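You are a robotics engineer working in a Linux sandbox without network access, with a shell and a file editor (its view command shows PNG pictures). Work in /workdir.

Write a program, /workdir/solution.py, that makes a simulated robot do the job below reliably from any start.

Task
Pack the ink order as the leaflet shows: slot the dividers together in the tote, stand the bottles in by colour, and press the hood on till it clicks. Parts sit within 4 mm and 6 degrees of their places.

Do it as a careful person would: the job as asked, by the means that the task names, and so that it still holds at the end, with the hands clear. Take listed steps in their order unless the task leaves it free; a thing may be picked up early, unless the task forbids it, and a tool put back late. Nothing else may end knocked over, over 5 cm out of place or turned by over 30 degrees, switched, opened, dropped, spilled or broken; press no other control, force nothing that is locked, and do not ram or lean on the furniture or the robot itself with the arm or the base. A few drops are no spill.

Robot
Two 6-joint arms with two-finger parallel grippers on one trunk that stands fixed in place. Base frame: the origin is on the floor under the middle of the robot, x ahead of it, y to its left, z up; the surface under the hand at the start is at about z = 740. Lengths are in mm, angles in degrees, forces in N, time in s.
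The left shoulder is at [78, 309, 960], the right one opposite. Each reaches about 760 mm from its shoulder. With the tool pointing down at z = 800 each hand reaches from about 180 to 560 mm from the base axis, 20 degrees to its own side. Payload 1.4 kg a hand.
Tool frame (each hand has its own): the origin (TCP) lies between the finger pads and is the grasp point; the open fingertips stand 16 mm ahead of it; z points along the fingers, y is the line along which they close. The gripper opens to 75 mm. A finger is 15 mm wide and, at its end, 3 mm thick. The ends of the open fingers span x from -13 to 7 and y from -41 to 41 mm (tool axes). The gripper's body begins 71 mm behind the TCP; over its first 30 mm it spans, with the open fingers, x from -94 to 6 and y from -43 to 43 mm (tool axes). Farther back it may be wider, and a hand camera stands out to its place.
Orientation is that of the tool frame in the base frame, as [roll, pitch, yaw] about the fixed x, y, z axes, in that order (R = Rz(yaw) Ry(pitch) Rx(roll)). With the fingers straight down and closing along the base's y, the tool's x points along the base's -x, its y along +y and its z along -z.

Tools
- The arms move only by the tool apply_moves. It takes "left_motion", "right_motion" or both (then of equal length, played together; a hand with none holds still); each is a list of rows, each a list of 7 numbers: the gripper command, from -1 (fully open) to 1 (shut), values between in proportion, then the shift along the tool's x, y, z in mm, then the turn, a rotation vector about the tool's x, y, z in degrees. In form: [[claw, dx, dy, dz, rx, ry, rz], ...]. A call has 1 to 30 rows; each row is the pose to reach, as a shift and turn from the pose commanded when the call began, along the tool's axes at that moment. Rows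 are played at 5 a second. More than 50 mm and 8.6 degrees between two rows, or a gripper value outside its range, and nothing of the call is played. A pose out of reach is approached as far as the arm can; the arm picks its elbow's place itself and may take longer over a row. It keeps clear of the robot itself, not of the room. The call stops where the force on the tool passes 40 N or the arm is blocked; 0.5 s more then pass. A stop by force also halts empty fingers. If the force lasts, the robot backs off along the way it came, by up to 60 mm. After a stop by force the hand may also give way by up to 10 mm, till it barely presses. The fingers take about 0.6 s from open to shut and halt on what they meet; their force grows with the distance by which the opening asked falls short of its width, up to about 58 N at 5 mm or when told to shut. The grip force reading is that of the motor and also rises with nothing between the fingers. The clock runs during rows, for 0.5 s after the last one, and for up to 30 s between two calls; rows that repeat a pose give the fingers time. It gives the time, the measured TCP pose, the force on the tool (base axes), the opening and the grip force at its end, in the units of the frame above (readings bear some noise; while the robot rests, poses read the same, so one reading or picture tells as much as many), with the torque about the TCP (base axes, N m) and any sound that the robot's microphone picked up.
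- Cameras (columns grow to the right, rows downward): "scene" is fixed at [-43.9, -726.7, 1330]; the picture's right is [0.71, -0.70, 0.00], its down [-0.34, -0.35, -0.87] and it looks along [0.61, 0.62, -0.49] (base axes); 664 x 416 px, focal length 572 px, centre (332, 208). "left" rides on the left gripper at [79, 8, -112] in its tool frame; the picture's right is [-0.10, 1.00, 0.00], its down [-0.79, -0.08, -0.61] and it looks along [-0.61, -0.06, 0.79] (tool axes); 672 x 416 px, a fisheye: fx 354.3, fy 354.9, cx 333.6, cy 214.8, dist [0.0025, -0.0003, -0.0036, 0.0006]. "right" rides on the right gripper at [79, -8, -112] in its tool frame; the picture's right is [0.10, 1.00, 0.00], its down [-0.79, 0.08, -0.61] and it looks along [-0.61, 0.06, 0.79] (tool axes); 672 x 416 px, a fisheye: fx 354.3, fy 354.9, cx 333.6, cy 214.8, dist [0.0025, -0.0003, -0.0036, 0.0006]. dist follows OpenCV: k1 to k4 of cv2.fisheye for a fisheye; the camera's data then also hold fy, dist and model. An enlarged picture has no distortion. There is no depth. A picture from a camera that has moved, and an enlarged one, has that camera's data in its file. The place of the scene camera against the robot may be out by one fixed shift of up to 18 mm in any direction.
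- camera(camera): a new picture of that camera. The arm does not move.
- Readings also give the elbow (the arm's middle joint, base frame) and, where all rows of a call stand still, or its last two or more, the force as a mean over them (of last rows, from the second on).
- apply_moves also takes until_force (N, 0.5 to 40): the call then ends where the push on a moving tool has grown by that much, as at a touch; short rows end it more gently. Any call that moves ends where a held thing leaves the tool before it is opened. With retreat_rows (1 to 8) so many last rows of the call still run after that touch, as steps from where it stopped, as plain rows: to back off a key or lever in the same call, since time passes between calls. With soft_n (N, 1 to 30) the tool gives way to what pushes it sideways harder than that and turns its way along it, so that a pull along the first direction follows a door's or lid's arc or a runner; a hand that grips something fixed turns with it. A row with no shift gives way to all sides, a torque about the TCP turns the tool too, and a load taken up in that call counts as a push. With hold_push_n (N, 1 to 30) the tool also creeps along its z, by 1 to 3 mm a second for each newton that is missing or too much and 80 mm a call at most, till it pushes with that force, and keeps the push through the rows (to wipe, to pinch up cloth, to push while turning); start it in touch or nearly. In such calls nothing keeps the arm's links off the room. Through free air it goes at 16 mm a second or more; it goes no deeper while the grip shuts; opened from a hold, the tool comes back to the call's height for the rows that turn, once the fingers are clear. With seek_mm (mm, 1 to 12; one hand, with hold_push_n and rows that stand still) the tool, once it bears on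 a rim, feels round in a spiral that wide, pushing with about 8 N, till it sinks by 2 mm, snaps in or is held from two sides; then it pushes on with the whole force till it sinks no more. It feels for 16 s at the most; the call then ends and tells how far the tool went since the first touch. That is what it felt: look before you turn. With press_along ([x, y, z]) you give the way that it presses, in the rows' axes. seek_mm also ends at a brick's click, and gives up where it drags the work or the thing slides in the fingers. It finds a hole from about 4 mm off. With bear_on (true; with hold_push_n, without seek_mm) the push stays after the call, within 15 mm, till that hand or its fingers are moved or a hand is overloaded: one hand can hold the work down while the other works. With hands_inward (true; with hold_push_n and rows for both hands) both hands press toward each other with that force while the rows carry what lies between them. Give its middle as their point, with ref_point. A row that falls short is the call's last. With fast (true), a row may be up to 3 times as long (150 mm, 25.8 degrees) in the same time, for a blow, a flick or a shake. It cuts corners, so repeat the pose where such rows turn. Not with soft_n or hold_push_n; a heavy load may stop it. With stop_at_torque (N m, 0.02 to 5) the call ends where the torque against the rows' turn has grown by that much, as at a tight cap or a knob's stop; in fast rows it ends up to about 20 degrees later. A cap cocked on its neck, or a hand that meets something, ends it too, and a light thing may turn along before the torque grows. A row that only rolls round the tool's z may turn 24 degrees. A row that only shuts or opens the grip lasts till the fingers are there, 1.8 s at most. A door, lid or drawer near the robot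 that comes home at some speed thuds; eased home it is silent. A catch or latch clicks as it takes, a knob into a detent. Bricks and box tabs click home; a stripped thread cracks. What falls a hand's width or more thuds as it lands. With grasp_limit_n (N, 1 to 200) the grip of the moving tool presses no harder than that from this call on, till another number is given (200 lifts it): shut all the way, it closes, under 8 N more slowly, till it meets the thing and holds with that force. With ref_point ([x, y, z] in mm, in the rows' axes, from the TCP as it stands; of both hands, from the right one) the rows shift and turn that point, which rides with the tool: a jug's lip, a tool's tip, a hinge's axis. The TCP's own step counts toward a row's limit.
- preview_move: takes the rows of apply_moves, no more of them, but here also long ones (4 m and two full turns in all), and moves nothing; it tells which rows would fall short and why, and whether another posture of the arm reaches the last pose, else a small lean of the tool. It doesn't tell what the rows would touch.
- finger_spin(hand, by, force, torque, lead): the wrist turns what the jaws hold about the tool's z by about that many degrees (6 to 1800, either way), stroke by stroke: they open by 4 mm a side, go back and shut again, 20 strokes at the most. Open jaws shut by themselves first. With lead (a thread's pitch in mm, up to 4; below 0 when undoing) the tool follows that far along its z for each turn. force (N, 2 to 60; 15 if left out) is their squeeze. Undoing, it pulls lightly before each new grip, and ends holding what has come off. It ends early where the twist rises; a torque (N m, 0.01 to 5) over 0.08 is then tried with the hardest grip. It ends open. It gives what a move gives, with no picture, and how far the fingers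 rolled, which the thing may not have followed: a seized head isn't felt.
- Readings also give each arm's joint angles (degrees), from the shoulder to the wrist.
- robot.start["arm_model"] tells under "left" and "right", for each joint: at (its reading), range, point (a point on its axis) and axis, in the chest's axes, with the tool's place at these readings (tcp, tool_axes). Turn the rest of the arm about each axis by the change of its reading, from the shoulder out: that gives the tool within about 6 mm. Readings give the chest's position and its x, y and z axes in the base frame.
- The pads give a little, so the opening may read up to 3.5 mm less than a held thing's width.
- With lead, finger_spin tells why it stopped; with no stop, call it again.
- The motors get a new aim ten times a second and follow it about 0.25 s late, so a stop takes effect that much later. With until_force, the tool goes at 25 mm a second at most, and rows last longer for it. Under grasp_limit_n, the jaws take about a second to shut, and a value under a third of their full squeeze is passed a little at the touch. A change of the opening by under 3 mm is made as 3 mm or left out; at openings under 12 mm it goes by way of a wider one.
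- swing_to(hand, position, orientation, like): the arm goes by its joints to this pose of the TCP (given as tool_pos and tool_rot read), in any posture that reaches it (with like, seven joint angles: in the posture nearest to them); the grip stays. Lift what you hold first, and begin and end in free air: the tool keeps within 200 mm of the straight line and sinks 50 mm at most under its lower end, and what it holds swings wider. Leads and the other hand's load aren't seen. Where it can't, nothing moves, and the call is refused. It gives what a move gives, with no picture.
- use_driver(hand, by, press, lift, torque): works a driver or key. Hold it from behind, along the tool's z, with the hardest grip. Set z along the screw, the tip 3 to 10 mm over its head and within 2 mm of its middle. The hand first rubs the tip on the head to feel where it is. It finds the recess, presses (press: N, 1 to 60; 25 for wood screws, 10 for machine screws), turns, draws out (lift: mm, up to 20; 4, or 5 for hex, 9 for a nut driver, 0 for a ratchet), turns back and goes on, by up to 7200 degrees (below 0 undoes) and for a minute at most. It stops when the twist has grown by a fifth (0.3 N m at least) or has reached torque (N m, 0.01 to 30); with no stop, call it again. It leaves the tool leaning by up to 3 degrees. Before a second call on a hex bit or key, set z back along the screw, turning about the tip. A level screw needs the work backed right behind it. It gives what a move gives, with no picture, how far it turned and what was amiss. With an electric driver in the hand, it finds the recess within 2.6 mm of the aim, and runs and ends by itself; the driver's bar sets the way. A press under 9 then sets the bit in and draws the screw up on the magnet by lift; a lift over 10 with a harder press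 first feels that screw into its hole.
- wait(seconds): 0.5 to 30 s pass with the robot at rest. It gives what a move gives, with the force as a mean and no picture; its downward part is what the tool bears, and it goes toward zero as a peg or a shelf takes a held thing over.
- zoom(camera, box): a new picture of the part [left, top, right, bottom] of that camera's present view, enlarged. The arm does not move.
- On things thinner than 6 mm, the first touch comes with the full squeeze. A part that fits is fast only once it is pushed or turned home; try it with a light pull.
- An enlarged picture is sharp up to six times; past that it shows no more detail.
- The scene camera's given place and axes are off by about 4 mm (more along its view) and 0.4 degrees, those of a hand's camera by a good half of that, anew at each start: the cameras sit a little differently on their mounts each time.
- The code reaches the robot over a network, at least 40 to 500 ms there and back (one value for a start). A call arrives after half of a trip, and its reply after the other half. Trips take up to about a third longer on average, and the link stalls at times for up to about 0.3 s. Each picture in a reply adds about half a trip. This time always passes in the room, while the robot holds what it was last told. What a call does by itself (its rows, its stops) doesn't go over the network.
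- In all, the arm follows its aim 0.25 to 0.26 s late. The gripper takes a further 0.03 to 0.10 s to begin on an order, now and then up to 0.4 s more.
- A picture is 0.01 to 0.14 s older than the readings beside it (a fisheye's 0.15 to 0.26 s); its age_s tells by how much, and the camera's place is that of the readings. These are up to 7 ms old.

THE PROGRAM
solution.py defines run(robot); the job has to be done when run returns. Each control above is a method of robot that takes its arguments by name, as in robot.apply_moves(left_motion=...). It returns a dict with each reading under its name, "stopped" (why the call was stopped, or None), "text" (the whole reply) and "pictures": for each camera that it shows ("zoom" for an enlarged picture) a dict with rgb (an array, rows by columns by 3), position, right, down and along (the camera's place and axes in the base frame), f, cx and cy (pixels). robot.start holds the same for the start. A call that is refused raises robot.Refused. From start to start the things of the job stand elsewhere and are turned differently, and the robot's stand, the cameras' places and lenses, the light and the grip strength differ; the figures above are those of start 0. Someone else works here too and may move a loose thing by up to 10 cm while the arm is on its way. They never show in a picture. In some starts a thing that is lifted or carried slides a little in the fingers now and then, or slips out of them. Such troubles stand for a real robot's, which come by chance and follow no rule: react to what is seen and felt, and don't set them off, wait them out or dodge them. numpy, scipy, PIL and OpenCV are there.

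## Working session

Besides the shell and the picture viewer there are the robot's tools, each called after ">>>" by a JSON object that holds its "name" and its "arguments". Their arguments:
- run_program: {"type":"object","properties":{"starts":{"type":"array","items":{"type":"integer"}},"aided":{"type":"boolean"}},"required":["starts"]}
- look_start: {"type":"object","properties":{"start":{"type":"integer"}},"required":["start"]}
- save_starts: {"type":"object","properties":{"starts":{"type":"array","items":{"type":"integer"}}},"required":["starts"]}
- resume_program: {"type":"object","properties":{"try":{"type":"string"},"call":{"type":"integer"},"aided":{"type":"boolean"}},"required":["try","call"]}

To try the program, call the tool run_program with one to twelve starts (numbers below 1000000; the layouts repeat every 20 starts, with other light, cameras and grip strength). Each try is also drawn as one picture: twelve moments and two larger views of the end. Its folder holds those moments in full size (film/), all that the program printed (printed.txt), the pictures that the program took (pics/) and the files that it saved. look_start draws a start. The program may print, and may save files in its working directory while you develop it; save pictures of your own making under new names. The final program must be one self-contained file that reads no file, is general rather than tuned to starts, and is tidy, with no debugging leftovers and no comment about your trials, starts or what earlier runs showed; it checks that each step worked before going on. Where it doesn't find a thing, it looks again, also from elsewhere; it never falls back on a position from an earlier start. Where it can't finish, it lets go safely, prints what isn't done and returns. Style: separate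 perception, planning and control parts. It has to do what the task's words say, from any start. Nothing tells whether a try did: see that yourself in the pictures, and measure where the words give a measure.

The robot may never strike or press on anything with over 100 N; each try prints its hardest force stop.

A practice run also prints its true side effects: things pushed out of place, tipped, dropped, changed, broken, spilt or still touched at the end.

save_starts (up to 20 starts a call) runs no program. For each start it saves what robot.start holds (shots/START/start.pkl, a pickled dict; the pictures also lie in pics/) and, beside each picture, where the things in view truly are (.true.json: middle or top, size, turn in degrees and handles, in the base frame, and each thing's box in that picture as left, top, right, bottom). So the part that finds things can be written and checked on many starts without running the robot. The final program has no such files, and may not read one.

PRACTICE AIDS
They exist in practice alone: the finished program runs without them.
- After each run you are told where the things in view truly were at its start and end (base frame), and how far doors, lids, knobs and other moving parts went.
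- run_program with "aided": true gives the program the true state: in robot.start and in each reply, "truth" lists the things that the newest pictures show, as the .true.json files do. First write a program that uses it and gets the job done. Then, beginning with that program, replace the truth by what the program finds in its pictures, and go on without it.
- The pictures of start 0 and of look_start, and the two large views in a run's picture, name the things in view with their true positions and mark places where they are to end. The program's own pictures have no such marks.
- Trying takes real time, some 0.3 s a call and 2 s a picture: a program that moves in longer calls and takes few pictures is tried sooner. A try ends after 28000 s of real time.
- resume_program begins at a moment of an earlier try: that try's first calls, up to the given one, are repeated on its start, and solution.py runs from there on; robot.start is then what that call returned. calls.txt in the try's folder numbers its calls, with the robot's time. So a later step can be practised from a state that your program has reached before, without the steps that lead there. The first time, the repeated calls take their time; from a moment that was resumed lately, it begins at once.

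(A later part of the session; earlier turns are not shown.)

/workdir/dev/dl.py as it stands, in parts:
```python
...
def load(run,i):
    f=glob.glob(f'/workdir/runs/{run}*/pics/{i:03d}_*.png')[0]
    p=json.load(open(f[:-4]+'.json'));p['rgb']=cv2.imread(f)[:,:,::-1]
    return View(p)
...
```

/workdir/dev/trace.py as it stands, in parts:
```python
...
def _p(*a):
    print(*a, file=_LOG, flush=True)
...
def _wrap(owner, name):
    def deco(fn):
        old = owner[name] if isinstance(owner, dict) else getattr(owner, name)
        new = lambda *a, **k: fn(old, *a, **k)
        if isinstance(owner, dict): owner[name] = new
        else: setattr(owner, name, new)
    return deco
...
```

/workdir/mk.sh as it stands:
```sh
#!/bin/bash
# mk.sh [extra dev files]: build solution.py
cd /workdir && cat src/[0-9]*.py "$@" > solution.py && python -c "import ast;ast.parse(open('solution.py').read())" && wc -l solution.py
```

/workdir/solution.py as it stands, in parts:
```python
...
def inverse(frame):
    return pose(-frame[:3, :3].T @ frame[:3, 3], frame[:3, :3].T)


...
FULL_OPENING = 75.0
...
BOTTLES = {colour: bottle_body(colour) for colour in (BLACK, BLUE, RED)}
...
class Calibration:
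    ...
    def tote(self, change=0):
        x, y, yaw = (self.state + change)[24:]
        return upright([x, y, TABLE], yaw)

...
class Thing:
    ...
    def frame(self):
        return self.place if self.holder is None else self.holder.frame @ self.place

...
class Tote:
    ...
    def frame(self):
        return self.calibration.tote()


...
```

```bash
cd /workdir && n=$(grep -n slipped runs/025_start53/log.txt | head -1 | cut -d: -f1); sed -n "$((n-22)),$((n+25))p" runs/025_start53/log.txt | sed 's/dq.*\] b/b/' | cut -c1-160; cat runs/025_start53/printed.txt
```

```text
      fit bottle s0.64 n135 d[0.8 -3.2 -4.3 -0.0 -0.1 -0.1] 0.0s
      fit bottle s0.68 n158 d[5.3 0.4 -3.3 0.2 -0.2 0.1] 0.0s
      fit bottle s0.60 n119 d[3.7 3.4 -2.1 0.2 -0.2 0.2] 0.0s
      fit bottle s0.71 n169 d[7.3 -5.1 -4.5 0.2 -0.1 0.0] 0.0s
      fit bottle s0.71 n158 d[6.0 -2.7 -3.8 0.1 -0.2 0.0] 0.0s
      fit bottle s0.19 n46 d[0.2 -0.6 0.3 0.1 0.0 -0.0] 0.0s
      fit bottle s0.08 n168 d[-2.9 1.1 -0.2 0.1 -0.0 -0.1] 0.0s
      fit bottle s0.18 n145 d[0.0 -1.4 -0.3 0.0 0.0 -0.1] 0.0s
      fit bottle s0.72 n163 d[-2.7 3.0 -2.7 2.3 -0.5 0.0] 0.0s
  bottles bla[380 -425] blu[322 -191] blu[439 -514] bla[405 -339] bla[509 -440] red[504 -369] red[509 -535] bla[617 -356] blu[483 -297] blu[659 -549] red[614 -4
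 plan plan_raising none
 plan plan_clearing black bottle right g0 lean28 cost2 from[617 -356] to[360 -28 740] tilt0
== take_bottle black bottle call 51 t 112
    play right c52 t120 n12 b36 z138.1 F[-2 1 -0] w43.7 
    look right pic22 f301
      fit bottle s0.68 n154 d[2.9 -3.5 1.6 -0.0 0.2 -0.2] 0.0s
  steer True left[-0.0 -4.8 4.9 0.4 0.4 0.3]
    play right c54 t122 n6 b41 z95.6 F[0 1 0] w43.7 
    look right pic23 f301
      fit bottle s0.69 n143 d[-0.4 -3.2 1.6 0.1 -0.1 -0.3] 0.0s
  steer True left[1.6 -2.3 -0.4 -0.2 0.2 -0.1]
    play right c56 t123 n2 b41 z94.8 F[-2 0 1] w23.5 
!! Setback with stand up: the black bottle slipped out of the fingers. call 57 t 125
    play right c58 t126 n3 b31 z145.5 F[-2 0 -1] w0.0 
== let_go call 58 t 126
== survey_bottles call 58 t 126
    play right c60 t131 n17 b67 z260.8 F[2 0 1] w0.0 
    look right pic24 f301
      fit tote s0.60 n1214 d[-2.1 -3.0 -0.4 -0.2 0.3 -0.5] 0.1s
      fit bottle s0.65 n129 d[2.3 -2.1 -2.4 0.1 -0.2 0.0] 0.0s
      fit bottle s0.62 n117 d[0.1 -0.4 -3.3 0.1 -0.3 -0.0] 0.0s
      fit bottle s0.71 n109 d[5.0 2.0 -1.5 -0.0 -0.2 0.2] 0.0s
      fit bottle s0.68 n121 d[4.9 0.8 -2.7 0.2 -0.4 0.1] 0.0s
      fit bottle s0.54 n139 d[2.6 5.4 -4.5 0.4 -0.2 0.1] 0.0s
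      fit bottle s0.67 n156 d[3.8 -2.5 -4.8 -0.0 -0.3 0.1] 0.0s
      fit bottle s0.66 n152 d[5.0 -0.1 -3.5 0.3 -0.4 0.1] 0.0s
      fit bottle s0.66 n135 d[6.2 -3.9 -4.5 -0.0 -0.2 0.1] 0.0s
      fit bottle s0.66 n148 d[10.7 -5.8 -4.5 0.1 -0.1 0.1] 0.0s
      fit bottle s0.66 n167 d[10.8 -0.7 -4.9 0.2 -0.2 0.2] 0.0s
      fit bottle s0.65 n114 d[1.3 1.5 -3.2 0.3 -0.3 0.1] 0.0s
      fit bottle s0.53 n132 d[-0.1 -8.1 11.7 -11.6 -0.0 0.0] 0.0s
  bottles bla[510 -438] bla[380 -425] bla[601 -354] red[505 -367] blu[322 -191] blu[439 -514] blu[485 -296] red[510 -532] blu[659 -546] red[615 -433] bla[405 -3
 plan plan_raising red bottle right g6 lean60 cost68 from[667 -259] to[360 -84 740] tilt0
== take_bottle red bottle call 61 t 131
    play right c62 t137 n18 b71 z71.7 F[-1 -0 0] w38.1 
    look right pic25 f301
      fit bottle s0.44 n115 d[1.7 -1.1 -0.1 -0.3 -0.1 0.0] 0.3s
  steer True left[1.5 -1.0 3.1 -0.1 -0.0 0.1]
Setback with stand up: the red bottle is not where it was.
Setback with stand up: the red bottle is not where it was.
Setback with stand up: the red bottle is not where it was.
Setback with stand up: the black bottle slipped out of the fingers.
Setback with stand up: the red bottle is not where it was.
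Setback with stand up: the red bottle is not where it was.
Setback with stand up: the red bottle is not where it was.
Setback with stand up: the red bottle is not where it was.
round 0 False
calls 88 t 195.2 cpu 33
```

```bash
cd /workdir && cat > dev/inject.py <<'E'

# ---- dev: let loads fall during the first lift or the next carry ----
_INJ = dict(rng=None, left=6, when=None, hood=1)
@_wrap(Job, "grasp")
def _(old, self, plan):
    r = old(self, plan)
    rng = _INJ["rng"] = _INJ["rng"] or np.random.default_rng(int(abs(plan.hand.robot.start["left_tool_pos"][0] * 977 + plan.hand.robot.start["right_wrist_force"][0] * 1e4)) % 100000)
    _INJ["when"] = None
    if plan.thing.colour in BOTTLES and _INJ["left"] and rng.random() < 0.33 and plan.hand.frame[2, 3] < 2000:
        in_tote = np.all(np.abs((inverse(self.tote.frame) @ plan.thing.frame)[:2, 3]) < 110)
        _INJ["when"] = 0 if in_tote or rng.random() < 0.8 else 1
    if plan.thing is self.scene.hood and _INJ["hood"] and rng.random() < 0.5:
        _INJ["when"], _INJ["hood"] = int(rng.random() < 0.3), 0; _INJ["left"] += 1
    return r
@_wrap(Hand, "_call")
def _(old, self, control, **k):
    key = f"{self.side}_motion"
    if key in k and self.load is not None and _INJ["when"] is not None:
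        if _INJ["when"] == 0:
            rows = [list(r) for r in k[key]]; n = len(rows)
            i = int(_INJ["rng"].integers(1, max(2, min(n - 2, 12))))
            for r in rows[i:i + 3]: r[0] = 1 - 2 * (self.load.width + 12) / FULL_OPENING
            _INJ["when"] = None; _INJ["left"] -= 1
            _p("!! inject", self.load.name, "row", i, "of", n)
            old(self, control, **{key: rows})
            return old(self, control, **{key: [[1, 0, 0, 0, 0, 0, 0]] * 4})
        _INJ["when"] -= 1
    return old(self, control, **k)
E
cp solution.py tmp/solution_032.py; ./mk.sh dev/trace.py dev/inject.py
```

```text
2501 solution.py
```

>>> {"name": "run_program", "arguments": {"starts": [133,134,135,136,137,138,139,132,143,144,146,150], "aided": true}}

```text
start 133: the program ran to its end; ended at 2452 s after 1037 calls; force stops 0; side effects: ink bottle1 on the floor; picture: runs/033_start133/film.png
truly, at the start (base frame, mm): short divider middle [546.0, 70.0, 782.0], turned -2.0 degrees; short divider middle [547.0, 108.0, 782.0], turned -2.0 degrees; short divider middle [549.0, 146.0, 782.0], turned -2.0 degrees; long divider middle [550.0, 184.0, 782.0], turned -2.0 degrees; long divider middle [551.0, 222.0, 782.0], turned -2.0 degrees; red ink bottle middle [509.0, -367.0, 791.0], turned -101.0 degrees; blue ink bottle middle [324.0, -192.0, 791.0], turned -30.0 degrees; blue ink bottle middle [444.0, -515.0, 791.0], turned -32.0 degrees; red ink bottle middle [600.0, -281.0, 791.0], turned -7.0 degrees; black ink bottle middle [408.0, -339.0, 791.0], turned -13.0 degrees; black ink bottle middle [515.0, -438.0, 791.0], turned 25.0 degrees; black ink bottle middle [384.0, -425.0, 791.0], turned 32.0 degrees; black ink bottle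 middle [620.0, -353.0, 791.0], turned 78.0 degrees; red ink bottle middle [515.0, -532.0, 791.0], turned 99.0 degrees; blue ink bottle middle [664.0, -544.0, 791.0], turned 110.0 degrees; blue ink bottle middle [487.0, -296.0, 791.0], turned 160.0 degrees
truly, at the end (base frame, mm): short divider middle [535.0, -160.0, 784.0], turned 0.0 degrees; short divider middle [535.0, -60.0, 784.0], turned 0.0 degrees; short divider middle [535.0, -109.0, 784.0], turned 0.0 degrees; long divider middle [510.0, -110.0, 784.0], turned -90.0 degrees; long divider middle [560.0, -110.0, 784.0], turned -90.0 degrees; red ink bottle middle [509.0, -367.0, 791.0], turned -101.0 degrees; blue ink bottle middle [291.0, -281.0, 22.0], turned 43.0 degrees; blue ink bottle middle [586.0, -85.0, 799.0], turned 9.0 degrees; red ink bottle middle [600.0, -281.0, 791.0], turned -7.0 degrees; black ink bottle middle [535.0, -36.0, 799.0], turned 23.0 degrees; black ink bottle middle [536.0, -134.0, 799.0], turned 120.0 degrees; black ink bottle middle [535.0, -186.0, 799.0], turned -78.0 degrees; black ink bottle middle [536.0, -84.0, 799.0], turned 160.0 degrees; red ink bottle middle [515.0, -532.0, 791.0], turned 99.0 degrees; blue ink bottle middle [585.0, -135.0, 799.0], turned 162.0 degrees; blue ink bottle middle [484.0, -85.0, 799.0], turned 136.0 degrees
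Setback with the black bottles: the black bottle slipped out of the fingers.
Setback with the blue bottles: the blue bottle slipped out of the fingers.
Setback with the blue bottles: the blue bottle slipped out of the fingers.
Setback with the blue bottles: the blue bottle slipped out of the fingers.
Setback with the blue bottles: the blue bottle slipped out of the fingers.
Setback with the blue bottles: the blue bottle slipped out of the fingers.
Setback with the blue bottles: a blue bottle was not found.
Setback with the blue bottles: a blue bottle was not found.
Setback with the blue bottles: a blue bottle was not found.
Setback with the blue bottles: a blue bottle was not found.
Setback with the blue bottles: a blue bottle was not found.
Setback with the blue bottles: a blue bottle was not found.
Setback with the blue bottles: a blue bottle was not found.
Setback with the blue bottles: a blue bottle was not found.
Setback with the blue bottles: a blue bottle was not found.
Setback with the blue bottles: a blue bottle was not found.
Setback with the blue bottles: a blue bottle was not found.
Setback with the blue bottles: a blue bottle was not found.
Setback with the blue bottles: a blue bottle was not found.
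Setback with the blue bottles: a blue bottle was not found.
Setback with the blue bottles: a blue bottle was not found.
Not done: the blue bottles, the red bottles, the hood.
calls 1032 t 2452.4 cpu 744

start 134: the program ran to its end; ended at 2937 s after 1135 calls; force stops 0; side effects: ink bottle2 on the floor; ink bottle7 on the floor; picture: runs/033_start134/film.png
truly, at the start (base frame, mm): short divider middle [469.0, 214.0, 782.0], turned 4.0 degrees; short divider middle [466.0, 252.0, 782.0], turned 4.0 degrees; short divider middle [463.0, 290.0, 782.0], turned 4.0 degrees; long divider middle [461.0, 328.0, 782.0], turned 4.0 degrees; long divider middle [458.0, 366.0, 782.0], turned 4.0 degrees; red ink bottle middle [500.0, -212.0, 791.0], turned -92.0 degrees; blue ink bottle middle [382.0, -143.0, 791.0], turned -44.0 degrees; blue ink bottle middle [346.0, -314.0, 791.0], turned -11.0 degrees; red ink bottle middle [589.0, -140.0, 791.0], turned -24.0 degrees; black ink bottle middle [370.0, -219.0, 791.0], turned 7.0 degrees; black ink bottle middle [519.0, -282.0, 791.0], turned 23.0 degrees; black ink bottle middle [424.0, -305.0, 791.0], turned 45.0 degrees; black ink bottle middle [590.0, -214.0, 791.0], turned 71.0 degrees; red ink bottle middle [522.0, -381.0, 791.0], turned 95.0 degrees; blue ink bottle middle [706.0, -340.0, 791.0], turned 130.0 degrees; blue ink bottle middle [477.0, -136.0, 791.0], turned 148.0 degrees
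truly, at the end (base frame, mm): short divider middle [534.0, 89.0, 784.0], turned 0.0 degrees; short divider middle [534.0, 39.0, 784.0], turned 2.0 degrees; short divider middle [534.0, -11.0, 784.0], turned 0.0 degrees; long divider middle [558.0, 39.0, 784.0], turned -90.0 degrees; long divider middle [508.0, 39.0, 784.0], turned -90.0 degrees; red ink bottle middle [507.0, -227.0, 791.0], turned -80.0 degrees; blue ink bottle middle [483.0, 63.0, 799.0], turned -47.0 degrees; blue ink bottle middle [381.0, -316.0, 22.0], turned -96.0 degrees; red ink bottle middle [554.0, -242.0, 761.0], turned -7.0 degrees; black ink bottle middle [533.0, 114.0, 799.0], turned 48.0 degrees; black ink bottle middle [535.0, 15.0, 799.0], turned 86.0 degrees; black ink bottle middle [535.0, 66.0, 799.0], turned 108.0 degrees; black ink bottle middle [39.0, -420.0, 22.0], turned -95.0 degrees; red ink bottle middle [522.0, -381.0, 791.0], turned 95.0 degrees; blue ink bottle middle [586.0, 64.0, 799.0], turned 140.0 degrees; blue ink bottle middle [585.0, 15.0, 799.0], turned -103.0 degrees
Setback with the black bottles: the black bottle slipped out of the fingers.
Setback with the black bottles: the black bottle slipped out of the fingers.
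Setback with the black bottles: the black bottle is not where it was.
Setback with the black bottles: the fingers did not close on the black bottle.
Setback with the blue bottles: the blue bottle slipped out of the fingers.
Setback with the blue bottles: the blue bottle slipped out of the fingers.
Setback with the blue bottles: the blue bottle slipped out of the fingers.
Setback with the blue bottles: the fingers did not close on the black bottle.
Setback with the blue bottles: the blue bottle slipped out of the fingers.
Setback with the blue bottles: a blue bottle was not found.
Setback with the blue bottles: a blue bottle was not found.
Setback with the blue bottles: a blue bottle was not found.
Setback with the blue bottles: a blue bottle was not found.
Setback with the blue bottles: a blue bottle was not found.
Setback with the blue bottles: a blue bottle was not found.
Setback with the blue bottles: a blue bottle was not found.
Setback with the blue bottles: a blue bottle was not found.
Setback with the blue bottles: a blue bottle was not found.
Setback with the blue bottles: a blue bottle was not found.
Setback with the blue bottles: a blue bottle was not found.
Setback with the blue bottles: a blue bottle was not found.
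Setback with the blue bottles: a blue bottle was not found.
Setback with the blue bottles: a blue bottle was not found.
Setback with the blue bottles: a blue bottle was not found.
Not done: the blue bottles, the red bottles, the hood.
calls 1130 t 2936.9 cpu 875

start 135: the program ran to its end; ended at 1713 s after 831 calls; force stops 0; side effects: none; picture: runs/033_start135/film.png
truly, at the start (base frame, mm): short divider middle [520.0, 152.0, 782.0], turned 1.0 degrees; short divider middle [520.0, 190.0, 782.0], turned 1.0 degrees; short divider middle [519.0, 228.0, 782.0], turned 1.0 degrees; long divider middle [519.0, 266.0, 782.0], turned 1.0 degrees; long divider middle [519.0, 304.0, 782.0], turned 1.0 degrees; red ink bottle middle [512.0, -263.0, 791.0], turned -87.0 degrees; blue ink bottle middle [370.0, -182.0, 791.0], turned -81.0 degrees; blue ink bottle middle [385.0, -426.0, 791.0], turned -78.0 degrees; red ink bottle middle [651.0, -188.0, 791.0], turned -16.0 degrees; black ink bottle middle [361.0, -260.0, 791.0], turned 33.0 degrees; black ink bottle middle [434.0, -263.0, 791.0], turned 2.0 degrees; black ink bottle middle [481.0, -339.0, 791.0], turned 45.0 degrees; black ink bottle middle [600.0, -265.0, 791.0], turned 77.0 degrees; red ink bottle middle [489.0, -445.0, 791.0], turned 65.0 degrees; blue ink bottle middle [695.0, -414.0, 791.0], turned 99.0 degrees; blue ink bottle middle [508.0, -192.0, 791.0], turned 150.0 degrees
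truly, at the end (base frame, mm): short divider middle [534.0, 40.0, 784.0], turned 1.0 degrees; short divider middle [534.0, -10.0, 784.0], turned 1.0 degrees; short divider middle [535.0, -60.0, 784.0], turned 0.0 degrees; long divider middle [509.0, -10.0, 784.0], turned -90.0 degrees; long divider middle [559.0, -9.0, 784.0], turned -90.0 degrees; red ink bottle middle [483.0, 63.0, 799.0], turned -41.0 degrees; blue ink bottle middle [583.0, -36.0, 799.0], turned -79.0 degrees; blue ink bottle middle [485.0, -35.0, 799.0], turned -41.0 degrees; red ink bottle middle [486.0, -85.0, 799.0], turned -89.0 degrees; black ink bottle middle [535.0, 16.0, 799.0], turned 82.0 degrees; black ink bottle middle [533.0, 64.0, 799.0], turned 42.0 degrees; black ink bottle middle [535.0, -34.0, 799.0], turned -23.0 degrees; black ink bottle middle [535.0, -84.0, 799.0], turned 85.0 degrees; red ink bottle middle [584.0, 65.0, 799.0], turned 82.0 degrees; blue ink bottle middle [483.0, 12.0, 799.0], turned 130.0 degrees; blue ink bottle middle [583.0, 14.0, 799.0], turned 168.0 degrees
Setback with the black bottles: the black bottle slipped out of the fingers.
Setback with the black bottles: the black bottle slipped out of the fingers.
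Setback with the black bottles: the blue bottle slipped out of the fingers.
Setback with the black bottles: the blue bottle slipped out of the fingers.
Setback with the black bottles: the blue bottle slipped out of the fingers.
Setback with the black bottles: the black bottle slipped out of the fingers.
Setback with the red bottles: the red bottle slipped out of the fingers.
Setback with the hood: the hood slipped out of the fingers.
The order is packed.
calls 825 t 1713.1 cpu 369

start 136: the program ran to its end; ended at 1422 s after 744 calls; force stops 0; side effects: none; picture: runs/033_start136/film.png
truly, at the start (base frame, mm): short divider middle [532.0, 160.0, 782.0], turned -6.0 degrees; short divider middle [536.0, 198.0, 782.0], turned -6.0 degrees; short divider middle [540.0, 236.0, 782.0], turned -6.0 degrees; long divider middle [544.0, 274.0, 782.0], turned -6.0 degrees; long divider middle [548.0, 311.0, 782.0], turned -6.0 degrees; red ink bottle middle [508.0, -267.0, 791.0], turned -92.0 degrees; blue ink bottle middle [361.0, -132.0, 791.0], turned -55.0 degrees; blue ink bottle middle [360.0, -293.0, 791.0], turned -8.0 degrees; red ink bottle middle [590.0, -190.0, 791.0], turned -21.0 degrees; black ink bottle middle [408.0, -219.0, 791.0], turned -11.0 degrees; black ink bottle middle [515.0, -338.0, 791.0], turned 25.0 degrees; black ink bottle middle [439.0, -338.0, 791.0], turned 74.0 degrees; black ink bottle middle [579.0, -262.0, 791.0], turned 76.0 degrees; red ink bottle middle [500.0, -431.0, 791.0], turned 65.0 degrees; blue ink bottle middle [584.0, -452.0, 791.0], turned 110.0 degrees; blue ink bottle middle [494.0, -199.0, 791.0], turned 140.0 degrees
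truly, at the end (base frame, mm): short divider middle [534.0, 41.0, 784.0], turned 2.0 degrees; short divider middle [535.0, -9.0, 784.0], turned 1.0 degrees; short divider middle [534.0, -59.0, 784.0], turned 2.0 degrees; long divider middle [559.0, -9.0, 784.0], turned -90.0 degrees; long divider middle [510.0, -10.0, 784.0], turned -90.0 degrees; red ink bottle middle [486.0, -84.0, 799.0], turned -146.0 degrees; blue ink bottle middle [584.0, 15.0, 799.0], turned -57.0 degrees; blue ink bottle middle [583.0, -35.0, 799.0], turned -5.0 degrees; red ink bottle middle [586.0, 68.0, 799.0], turned -34.0 degrees; black ink bottle middle [534.0, 18.0, 799.0], turned 46.0 degrees; black ink bottle middle [535.0, -35.0, 799.0], turned 82.0 degrees; black ink bottle middle [533.0, 68.0, 799.0], turned 115.0 degrees; black ink bottle middle [533.0, -84.0, 799.0], turned 127.0 degrees; red ink bottle middle [485.0, 67.0, 799.0], turned 125.0 degrees; blue ink bottle middle [484.0, 15.0, 799.0], turned 172.0 degrees; blue ink bottle middle [483.0, -35.0, 799.0], turned 115.0 degrees
Setback with the blue bottles: the blue bottle slipped out of the fingers.
Setback with the blue bottles: the blue bottle slipped out of the fingers.
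The order is packed.
calls 739 t 1422.3 cpu 315

start 137: the program ran to its end; ended at 1503 s after 805 calls; force stops 0; side effects: none; picture: runs/033_start137/film.png
truly, at the start (base frame, mm): short divider middle [531.0, 155.0, 782.0], turned 1.0 degrees; short divider middle [530.0, 193.0, 782.0], turned 1.0 degrees; short divider middle [529.0, 231.0, 782.0], turned 1.0 degrees; long divider middle [528.0, 269.0, 782.0], turned 1.0 degrees; long divider middle [527.0, 307.0, 782.0], turned 1.0 degrees; red ink bottle middle [499.0, -265.0, 791.0], turned -91.0 degrees; blue ink bottle middle [349.0, -167.0, 791.0], turned -96.0 degrees; blue ink bottle middle [403.0, -442.0, 791.0], turned -35.0 degrees; red ink bottle middle [622.0, -192.0, 791.0], turned -17.0 degrees; black ink bottle middle [338.0, -259.0, 791.0], turned -3.0 degrees; black ink bottle middle [515.0, -338.0, 791.0], turned 25.0 degrees; black ink bottle middle [424.0, -210.0, 791.0], turned 11.0 degrees; black ink bottle middle [614.0, -261.0, 791.0], turned 86.0 degrees; red ink bottle middle [503.0, -438.0, 791.0], turned 96.0 degrees; blue ink bottle middle [693.0, -352.0, 791.0], turned 115.0 degrees; blue ink bottle middle [498.0, -186.0, 791.0], turned 135.0 degrees
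truly, at the end (base frame, mm): short divider middle [534.0, 40.0, 784.0], turned -1.0 degrees; short divider middle [534.0, -10.0, 784.0], turned 0.0 degrees; short divider middle [534.0, -60.0, 784.0], turned -1.0 degrees; long divider middle [510.0, -10.0, 784.0], turned -90.0 degrees; long divider middle [559.0, -11.0, 784.0], turned -90.0 degrees; red ink bottle middle [484.0, -85.0, 799.0], turned -70.0 degrees; blue ink bottle middle [485.0, 15.0, 799.0], turned 117.0 degrees; blue ink bottle middle [582.0, 14.0, 799.0], turned 13.0 degrees; red ink bottle middle [485.0, 66.0, 799.0], turned 33.0 degrees; black ink bottle middle [535.0, -83.0, 799.0], turned 36.0 degrees; black ink bottle middle [535.0, 16.0, 799.0], turned 96.0 degrees; black ink bottle middle [535.0, 66.0, 799.0], turned 40.0 degrees; black ink bottle middle [534.0, -35.0, 799.0], turned 123.0 degrees; red ink bottle middle [584.0, -85.0, 799.0], turned 159.0 degrees; blue ink bottle middle [486.0, -33.0, 799.0], turned 174.0 degrees; blue ink bottle middle [585.0, -33.0, 799.0], turned 121.0 degrees
Setback with the black bottles: the black bottle slipped out of the fingers.
Setback with the black bottles: the black bottle slipped out of the fingers.
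Setback with the blue bottles: the blue bottle slipped out of the fingers.
Setback with the blue bottles: the blue bottle slipped out of the fingers.
Setback with the blue bottles: the blue bottle slipped out of the fingers.
Setback with the hood: the hood slipped out of the fingers.
The order is packed.
calls 799 t 1502.6 cpu 338

start 138: the program ran to its end; ended at 1306 s after 688 calls; force stops 0; side effects: none; picture: runs/033_start138/film.png
truly, at the start (base frame, mm): short divider middle [549.0, 160.0, 782.0], turned 7.0 degrees; short divider middle [544.0, 198.0, 782.0], turned 7.0 degrees; short divider middle [539.0, 235.0, 782.0], turned 7.0 degrees; long divider middle [534.0, 273.0, 782.0], turned 7.0 degrees; long divider middle [530.0, 311.0, 782.0], turned 7.0 degrees; red ink bottle middle [523.0, -260.0, 791.0], turned -98.0 degrees; blue ink bottle middle [423.0, -174.0, 791.0], turned -37.0 degrees; blue ink bottle middle [380.0, -427.0, 791.0], turned -78.0 degrees; red ink bottle middle [632.0, -188.0, 791.0], turned 6.0 degrees; black ink bottle middle [363.0, -268.0, 791.0], turned -30.0 degrees; black ink bottle middle [515.0, -336.0, 791.0], turned 22.0 degrees; black ink bottle middle [405.0, -346.0, 791.0], turned 68.0 degrees; black ink bottle middle [600.0, -259.0, 791.0], turned 66.0 degrees; red ink bottle middle [470.0, -451.0, 791.0], turned 112.0 degrees; blue ink bottle middle [662.0, -438.0, 791.0], turned 96.0 degrees; blue ink bottle middle [502.0, -183.0, 791.0], turned 136.0 degrees
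truly, at the end (base frame, mm): short divider middle [534.0, 41.0, 784.0], turned 0.0 degrees; short divider middle [535.0, -9.0, 784.0], turned -2.0 degrees; short divider middle [534.0, -59.0, 784.0], turned -1.0 degrees; long divider middle [509.0, -9.0, 784.0], turned -90.0 degrees; long divider middle [559.0, -10.0, 784.0], turned -90.0 degrees; red ink bottle middle [485.0, 67.0, 799.0], turned -55.0 degrees; blue ink bottle middle [586.0, -35.0, 799.0], turned -37.0 degrees; blue ink bottle middle [583.0, 16.0, 799.0], turned -24.0 degrees; red ink bottle middle [585.0, -82.0, 799.0], turned -10.0 degrees; black ink bottle middle [535.0, 67.0, 799.0], turned -1.0 degrees; black ink bottle middle [536.0, -35.0, 799.0], turned 94.0 degrees; black ink bottle middle [535.0, 14.0, 799.0], turned 135.0 degrees; black ink bottle middle [535.0, -85.0, 799.0], turned 117.0 degrees; red ink bottle middle [582.0, 67.0, 799.0], turned 132.0 degrees; blue ink bottle middle [486.0, -32.0, 799.0], turned 58.0 degrees; blue ink bottle middle [485.0, 17.0, 799.0], turned 145.0 degrees
Setback with the blue bottles: the blue bottle slipped out of the fingers.
Setback with the red bottles: the red bottle slipped out of the fingers.
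Setback with the red bottles: the red bottle slipped out of the fingers.
The order is packed.
calls 683 t 1305.8 cpu 299

start 139: the program ran to its end; ended at 2520 s after 949 calls; force stops 0; side effects: ink bottle5 on the floor; picture: runs/033_start139/film.png
truly, at the start (base frame, mm): short divider middle [531.0, 111.0, 782.0], turned 6.0 degrees; short divider middle [527.0, 149.0, 782.0], turned 6.0 degrees; short divider middle [523.0, 187.0, 782.0], turned 6.0 degrees; long divider middle [519.0, 225.0, 782.0], turned 6.0 degrees; long divider middle [516.0, 263.0, 782.0], turned 6.0 degrees; red ink bottle middle [554.0, -312.0, 791.0], turned -101.0 degrees; blue ink bottle middle [366.0, -166.0, 791.0], turned -57.0 degrees; blue ink bottle middle [466.0, -479.0, 791.0], turned -55.0 degrees; red ink bottle middle [641.0, -236.0, 791.0], turned -30.0 degrees; black ink bottle middle [389.0, -252.0, 791.0], turned -20.0 degrees; black ink bottle middle [457.0, -299.0, 791.0], turned -11.0 degrees; black ink bottle middle [463.0, -402.0, 791.0], turned 49.0 degrees; black ink bottle middle [714.0, -319.0, 791.0], turned 56.0 degrees; red ink bottle middle [567.0, -481.0, 791.0], turned 91.0 degrees; blue ink bottle middle [715.0, -481.0, 791.0], turned 105.0 degrees; blue ink bottle middle [526.0, -244.0, 791.0], turned 167.0 degrees
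truly, at the end (base frame, mm): short divider middle [584.0, -110.0, 784.0], turned 0.0 degrees; short divider middle [584.0, -10.0, 784.0], turned 0.0 degrees; short divider middle [584.0, -59.0, 784.0], turned 1.0 degrees; long divider middle [558.0, -60.0, 784.0], turned -90.0 degrees; long divider middle [609.0, -60.0, 784.0], turned -90.0 degrees; red ink bottle middle [554.0, -312.0, 791.0], turned -101.0 degrees; blue ink bottle middle [366.0, -166.0, 791.0], turned -57.0 degrees; blue ink bottle middle [466.0, -479.0, 791.0], turned -55.0 degrees; red ink bottle middle [695.0, -197.0, 762.0], turned -64.0 degrees; black ink bottle middle [583.0, 16.0, 799.0], turned -1.0 degrees; black ink bottle middle [407.0, -340.0, 22.0], turned 131.0 degrees; black ink bottle middle [584.0, -37.0, 799.0], turned 124.0 degrees; black ink bottle middle [585.0, -86.0, 799.0], turned 119.0 degrees; red ink bottle middle [567.0, -481.0, 791.0], turned 91.0 degrees; blue ink bottle middle [715.0, -481.0, 791.0], turned 105.0 degrees; blue ink bottle middle [526.0, -244.0, 791.0], turned 167.0 degrees
Setback with the black bottles: the black bottle slipped out of the fingers.
Setback with the black bottles: the black bottle slipped out of the fingers.
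Setback with the black bottles: the black bottle slipped out of the fingers.
Setback with the black bottles: the black bottle slipped out of the fingers.
Setback with the black bottles: the red bottle slipped out of the fingers.
Setback with the black bottles: a black bottle was not found.
Setback with the black bottles: a black bottle was not found.
Setback with the black bottles: a black bottle was not found.
Setback with the black bottles: a black bottle was not found.
Setback with the black bottles: a black bottle was not found.
Setback with the black bottles: a black bottle was not found.
Setback with the black bottles: a black bottle was not found.
Setback with the black bottles: a black bottle was not found.
Setback with the black bottles: a black bottle was not found.
Setback with the black bottles: a black bottle was not found.
Setback with the black bottles: the fingers did not close on the black bottle.
Setback with the black bottles: a black bottle was not found.
Setback with the black bottles: a black bottle was not found.
Setback with the black bottles: a black bottle was not found.
Setback with the black bottles: a black bottle was not found.
Not done: the black bottles, the blue bottles, the red bottles, the hood.
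calls 948 t 2519.4 cpu 785

start 132: the program ran to its end; ended at 1355 s after 747 calls; force stops 0; side effects: none; picture: runs/033_start132/film.png
truly, at the start (base frame, mm): short divider middle [535.0, 112.0, 782.0], turned 6.0 degrees; short divider middle [531.0, 150.0, 782.0], turned 6.0 degrees; short divider middle [528.0, 188.0, 782.0], turned 6.0 degrees; long divider middle [524.0, 225.0, 782.0], turned 6.0 degrees; long divider middle [520.0, 263.0, 782.0], turned 6.0 degrees; red ink bottle middle [518.0, -310.0, 791.0], turned -80.0 degrees; blue ink bottle middle [378.0, -132.0, 791.0], turned -69.0 degrees; blue ink bottle middle [318.0, -396.0, 791.0], turned -72.0 degrees; red ink bottle middle [646.0, -223.0, 791.0], turned -4.0 degrees; black ink bottle middle [389.0, -280.0, 791.0], turned 4.0 degrees; black ink bottle middle [515.0, -388.0, 791.0], turned 25.0 degrees; black ink bottle middle [433.0, -400.0, 791.0], turned 44.0 degrees; black ink bottle middle [605.0, -313.0, 791.0], turned 55.0 degrees; red ink bottle middle [468.0, -494.0, 791.0], turned 101.0 degrees; blue ink bottle middle [673.0, -386.0, 791.0], turned 79.0 degrees; blue ink bottle middle [574.0, -237.0, 791.0], turned 131.0 degrees
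truly, at the end (base frame, mm): short divider middle [534.0, -10.0, 784.0], turned 0.0 degrees; short divider middle [534.0, -60.0, 784.0], turned 0.0 degrees; short divider middle [534.0, -110.0, 784.0], turned 0.0 degrees; long divider middle [509.0, -61.0, 784.0], turned -90.0 degrees; long divider middle [559.0, -60.0, 784.0], turned -90.0 degrees; red ink bottle middle [484.0, -134.0, 799.0], turned -111.0 degrees; blue ink bottle middle [586.0, -84.0, 799.0], turned -56.0 degrees; blue ink bottle middle [485.0, -35.0, 799.0], turned -20.0 degrees; red ink bottle middle [484.0, 15.0, 799.0], turned 28.0 degrees; black ink bottle middle [534.0, 16.0, 799.0], turned 21.0 degrees; black ink bottle middle [534.0, -34.0, 799.0], turned 87.0 degrees; black ink bottle middle [535.0, -134.0, 799.0], turned 126.0 degrees; black ink bottle middle [535.0, -85.0, 799.0], turned 121.0 degrees; red ink bottle middle [583.0, 15.0, 799.0], turned 126.0 degrees; blue ink bottle middle [484.0, -86.0, 799.0], turned 93.0 degrees; blue ink bottle middle [585.0, -34.0, 799.0], turned 161.0 degrees
Setback with the black bottles: the black bottle slipped out of the fingers.
Setback with the black bottles: the black bottle slipped out of the fingers.
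Setback with the black bottles: the black bottle slipped out of the fingers.
Setback with the black bottles: the black bottle slipped out of the fingers.
Setback with the hood: the hood slipped out of the fingers.
The order is packed.
calls 741 t 1355.0 cpu 347

start 143: the program ran to its end; ended at 1447 s after 734 calls; force stops 0; side effects: none; picture: runs/033_start143/film.png
truly, at the start (base frame, mm): short divider middle [522.0, 120.0, 782.0], turned 3.0 degrees; short divider middle [520.0, 158.0, 782.0], turned 3.0 degrees; short divider middle [518.0, 196.0, 782.0], turned 3.0 degrees; long divider middle [516.0, 234.0, 782.0], turned 3.0 degrees; long divider middle [514.0, 272.0, 782.0], turned 3.0 degrees; red ink bottle middle [504.0, -312.0, 791.0], turned -94.0 degrees; blue ink bottle middle [357.0, -145.0, 791.0], turned -39.0 degrees; blue ink bottle middle [326.0, -376.0, 791.0], turned -45.0 degrees; red ink bottle middle [669.0, -205.0, 791.0], turned 10.0 degrees; black ink bottle middle [376.0, -230.0, 791.0], turned -23.0 degrees; black ink bottle middle [515.0, -393.0, 791.0], turned 18.0 degrees; black ink bottle middle [436.0, -310.0, 791.0], turned 62.0 degrees; black ink bottle middle [652.0, -305.0, 791.0], turned 90.0 degrees; red ink bottle middle [421.0, -420.0, 791.0], turned 76.0 degrees; blue ink bottle middle [562.0, -489.0, 791.0], turned 84.0 degrees; blue ink bottle middle [528.0, -242.0, 791.0], turned 128.0 degrees
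truly, at the end (base frame, mm): short divider middle [534.0, -9.0, 784.0], turned 2.0 degrees; short divider middle [535.0, -59.0, 784.0], turned 1.0 degrees; short divider middle [534.0, -109.0, 784.0], turned 1.0 degrees; long divider middle [509.0, -60.0, 784.0], turned -90.0 degrees; long divider middle [559.0, -58.0, 784.0], turned -90.0 degrees; red ink bottle middle [585.0, -133.0, 799.0], turned -89.0 degrees; blue ink bottle middle [583.0, -35.0, 799.0], turned -39.0 degrees; blue ink bottle middle [482.0, -35.0, 799.0], turned -149.0 degrees; red ink bottle middle [483.0, 14.0, 799.0], turned 64.0 degrees; black ink bottle middle [535.0, 17.0, 799.0], turned -4.0 degrees; black ink bottle middle [534.0, -83.0, 799.0], turned 91.0 degrees; black ink bottle middle [535.0, -34.0, 799.0], turned 121.0 degrees; black ink bottle middle [535.0, -134.0, 799.0], turned 142.0 degrees; red ink bottle middle [584.0, 17.0, 799.0], turned 91.0 degrees; blue ink bottle middle [484.0, -84.0, 799.0], turned 117.0 degrees; blue ink bottle middle [586.0, -85.0, 799.0], turned 138.0 degrees
Setback with the blue bottles: the blue bottle slipped out of the fingers.
Setback with the blue bottles: the blue bottle slipped out of the fingers.
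Setback with the blue bottles: the blue bottle slipped out of the fingers.
Setback with the red bottles: the red bottle slipped out of the fingers.
The order is packed.
calls 729 t 1446.5 cpu 329

start 144: the program ran to its end; ended at 1530 s after 763 calls; force stops 0; side effects: none; picture: runs/033_start144/film.png
truly, at the start (base frame, mm): short divider middle [524.0, 104.0, 782.0], turned -2.0 degrees; short divider middle [525.0, 142.0, 782.0], turned -2.0 degrees; short divider middle [527.0, 180.0, 782.0], turned -2.0 degrees; long divider middle [528.0, 218.0, 782.0], turned -2.0 degrees; long divider middle [530.0, 256.0, 782.0], turned -2.0 degrees; red ink bottle middle [526.0, -315.0, 791.0], turned -89.0 degrees; blue ink bottle middle [352.0, -162.0, 791.0], turned -89.0 degrees; blue ink bottle middle [387.0, -488.0, 791.0], turned -44.0 degrees; red ink bottle middle [594.0, -235.0, 791.0], turned -21.0 degrees; black ink bottle middle [404.0, -278.0, 791.0], turned -5.0 degrees; black ink bottle middle [519.0, -389.0, 791.0], turned 23.0 degrees; black ink bottle middle [358.0, -362.0, 791.0], turned 37.0 degrees; black ink bottle middle [594.0, -310.0, 791.0], turned 74.0 degrees; red ink bottle middle [476.0, -472.0, 791.0], turned 111.0 degrees; blue ink bottle middle [715.0, -448.0, 791.0], turned 151.0 degrees; blue ink bottle middle [501.0, -232.0, 791.0], turned 138.0 degrees
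truly, at the end (base frame, mm): short divider middle [533.0, -9.0, 784.0], turned 0.0 degrees; short divider middle [534.0, -59.0, 784.0], turned 0.0 degrees; short divider middle [535.0, -109.0, 784.0], turned -1.0 degrees; long divider middle [509.0, -59.0, 784.0], turned -90.0 degrees; long divider middle [559.0, -59.0, 784.0], turned -90.0 degrees; red ink bottle middle [582.0, 16.0, 799.0], turned -92.0 degrees; blue ink bottle middle [583.0, -34.0, 799.0], turned -93.0 degrees; blue ink bottle middle [484.0, -34.0, 799.0], turned 15.0 degrees; red ink bottle middle [585.0, -134.0, 799.0], turned -21.0 degrees; black ink bottle middle [534.0, -135.0, 799.0], turned 5.0 degrees; black ink bottle middle [535.0, -83.0, 799.0], turned 87.0 degrees; black ink bottle middle [534.0, 17.0, 799.0], turned 91.0 degrees; black ink bottle middle [535.0, -34.0, 799.0], turned 130.0 degrees; red ink bottle middle [483.0, 14.0, 799.0], turned 94.0 degrees; blue ink bottle middle [486.0, -84.0, 799.0], turned 59.0 degrees; blue ink bottle middle [585.0, -84.0, 799.0], turned 148.0 degrees
Setback with the blue bottles: the blue bottle slipped out of the fingers.
Setback with the blue bottles: the blue bottle slipped out of the fingers.
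Setback with the blue bottles: the red bottle slipped out of the fingers.
Setback with the red bottles: the red bottle slipped out of the fingers.
Setback with the red bottles: the red bottle slipped out of the fingers.
Setback with the red bottles: the red bottle slipped out of the fingers.
Setback with the hood: the hood slipped out of the fingers.
The order is packed.
calls 757 t 1529.9 cpu 348

start 146: the program ran to its end; ended at 2003 s after 792 calls; force stops 0; side effects: ink bottle5 on the floor; picture: runs/033_start146/film.png
truly, at the start (base frame, mm): short divider middle [539.0, 118.0, 782.0], turned 2.0 degrees; short divider middle [538.0, 156.0, 782.0], turned 2.0 degrees; short divider middle [537.0, 194.0, 782.0], turned 2.0 degrees; long divider middle [536.0, 232.0, 782.0], turned 2.0 degrees; long divider middle [535.0, 270.0, 782.0], turned 2.0 degrees; red ink bottle middle [513.0, -312.0, 791.0], turned -93.0 degrees; blue ink bottle middle [328.0, -159.0, 791.0], turned -45.0 degrees; blue ink bottle middle [323.0, -370.0, 791.0], turned -25.0 degrees; red ink bottle middle [590.0, -240.0, 791.0], turned -21.0 degrees; black ink bottle middle [328.0, -270.0, 791.0], turned -18.0 degrees; black ink bottle middle [515.0, -389.0, 791.0], turned 25.0 degrees; black ink bottle middle [420.0, -401.0, 791.0], turned 73.0 degrees; black ink bottle middle [590.0, -314.0, 791.0], turned 71.0 degrees; red ink bottle middle [464.0, -499.0, 791.0], turned 97.0 degrees; blue ink bottle middle [559.0, -501.0, 791.0], turned 113.0 degrees; blue ink bottle middle [414.0, -235.0, 791.0], turned 174.0 degrees
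truly, at the end (base frame, mm): short divider middle [535.0, -9.0, 784.0], turned 0.0 degrees; short divider middle [535.0, -59.0, 784.0], turned 0.0 degrees; short divider middle [534.0, -109.0, 784.0], turned 0.0 degrees; long divider middle [509.0, -59.0, 784.0], turned -90.0 degrees; long divider middle [560.0, -59.0, 784.0], turned -90.0 degrees; red ink bottle middle [363.0, -471.0, 791.0], turned -112.0 degrees; blue ink bottle middle [328.0, -159.0, 791.0], turned -45.0 degrees; blue ink bottle middle [323.0, -370.0, 791.0], turned -25.0 degrees; red ink bottle middle [590.0, -237.0, 791.0], turned -21.0 degrees; black ink bottle middle [534.0, -35.0, 799.0], turned 24.0 degrees; black ink bottle middle [498.0, 162.0, 22.0], turned 109.0 degrees; black ink bottle middle [535.0, -84.0, 799.0], turned 145.0 degrees; black ink bottle middle [535.0, 17.0, 799.0], turned 110.0 degrees; red ink bottle middle [464.0, -499.0, 791.0], turned 97.0 degrees; blue ink bottle middle [559.0, -501.0, 791.0], turned 113.0 degrees; blue ink bottle middle [414.0, -235.0, 791.0], turned 174.0 degrees
Setback with the black bottles: the black bottle slipped out of the fingers.
Setback with the black bottles: the black bottle slipped out of the fingers.
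Setback with the black bottles: the black bottle slipped out of the fingers.
Setback with the black bottles: the black bottle is not where it was.
Setback with the black bottles: the black bottle slipped out of the fingers.
Setback with the black bottles: the fingers did not close on the black bottle.
Setback with the black bottles: a black bottle was not found.
Setback with the black bottles: the fingers did not close on the black bottle.
Setback with the black bottles: a black bottle was not found.
Setback with the black bottles: the fingers did not close on the black bottle.
Setback with the black bottles: the fingers did not close on the black bottle.
Setback with the black bottles: the fingers did not close on the black bottle.
Setback with the black bottles: the fingers did not close on the black bottle.
Setback with the black bottles: the fingers did not close on the black bottle.
Setback with the black bottles: a black bottle was not found.
Setback with the black bottles: the fingers did not close on the black bottle.
Setback with the black bottles: the fingers did not close on the black bottle.
Setback with the black bottles: a black bottle was not found.
Setback with the black bottles: the fingers did not close on the black bottle.
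Setback with the black bottles: the fingers did not close on the black bottle.
Not done: the black bottles, the blue bottles, the red bottles, the hood.
calls 789 t 2003.4 cpu 578

start 150: the program ran to its end; ended at 1689 s after 733 calls; force stops 0; side effects: none; picture: runs/033_start150/film.png
truly, at the start (base frame, mm): short divider middle [520.0, 162.0, 782.0], turned 9.0 degrees; short divider middle [514.0, 200.0, 782.0], turned 9.0 degrees; short divider middle [509.0, 237.0, 782.0], turned 9.0 degrees; long divider middle [503.0, 275.0, 782.0], turned 9.0 degrees; long divider middle [497.0, 312.0, 782.0], turned 9.0 degrees; red ink bottle middle [521.0, -267.0, 791.0], turned -89.0 degrees; blue ink bottle middle [370.0, -162.0, 791.0], turned -79.0 degrees; blue ink bottle middle [363.0, -354.0, 791.0], turned -28.0 degrees; red ink bottle middle [642.0, -196.0, 791.0], turned -13.0 degrees; black ink bottle middle [344.0, -240.0, 791.0], turned -33.0 degrees; black ink bottle middle [518.0, -333.0, 791.0], turned 11.0 degrees; black ink bottle middle [439.0, -325.0, 791.0], turned 73.0 degrees; black ink bottle middle [681.0, -283.0, 791.0], turned 72.0 degrees; red ink bottle middle [493.0, -454.0, 791.0], turned 108.0 degrees; blue ink bottle middle [646.0, -435.0, 791.0], turned 138.0 degrees; blue ink bottle middle [546.0, -182.0, 791.0], turned 139.0 degrees
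truly, at the end (base frame, mm): short divider middle [533.0, 41.0, 784.0], turned 1.0 degrees; short divider middle [533.0, -9.0, 784.0], turned 1.0 degrees; short divider middle [534.0, -59.0, 784.0], turned 0.0 degrees; long divider middle [509.0, -9.0, 784.0], turned -90.0 degrees; long divider middle [559.0, -9.0, 784.0], turned -90.0 degrees; red ink bottle middle [583.0, -86.0, 799.0], turned -81.0 degrees; blue ink bottle middle [582.0, 15.0, 799.0], turned -70.0 degrees; blue ink bottle middle [583.0, -34.0, 799.0], turned 0.0 degrees; red ink bottle middle [484.0, 65.0, 799.0], turned 107.0 degrees; black ink bottle middle [536.0, 16.0, 799.0], turned 8.0 degrees; black ink bottle middle [536.0, -33.0, 799.0], turned 77.0 degrees; black ink bottle middle [535.0, 68.0, 799.0], turned 110.0 degrees; black ink bottle middle [533.0, -86.0, 799.0], turned 87.0 degrees; red ink bottle middle [584.0, 68.0, 799.0], turned 124.0 degrees; blue ink bottle middle [485.0, -36.0, 799.0], turned -152.0 degrees; blue ink bottle middle [484.0, 15.0, 799.0], turned 169.0 degrees
Setback with the black bottles: the black bottle slipped out of the fingers.
Setback with the red bottles: the red bottle slipped out of the fingers.
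Setback with the red bottles: the red bottle slipped out of the fingers.
The order is packed.
calls 728 t 1689.0 cpu 378
```

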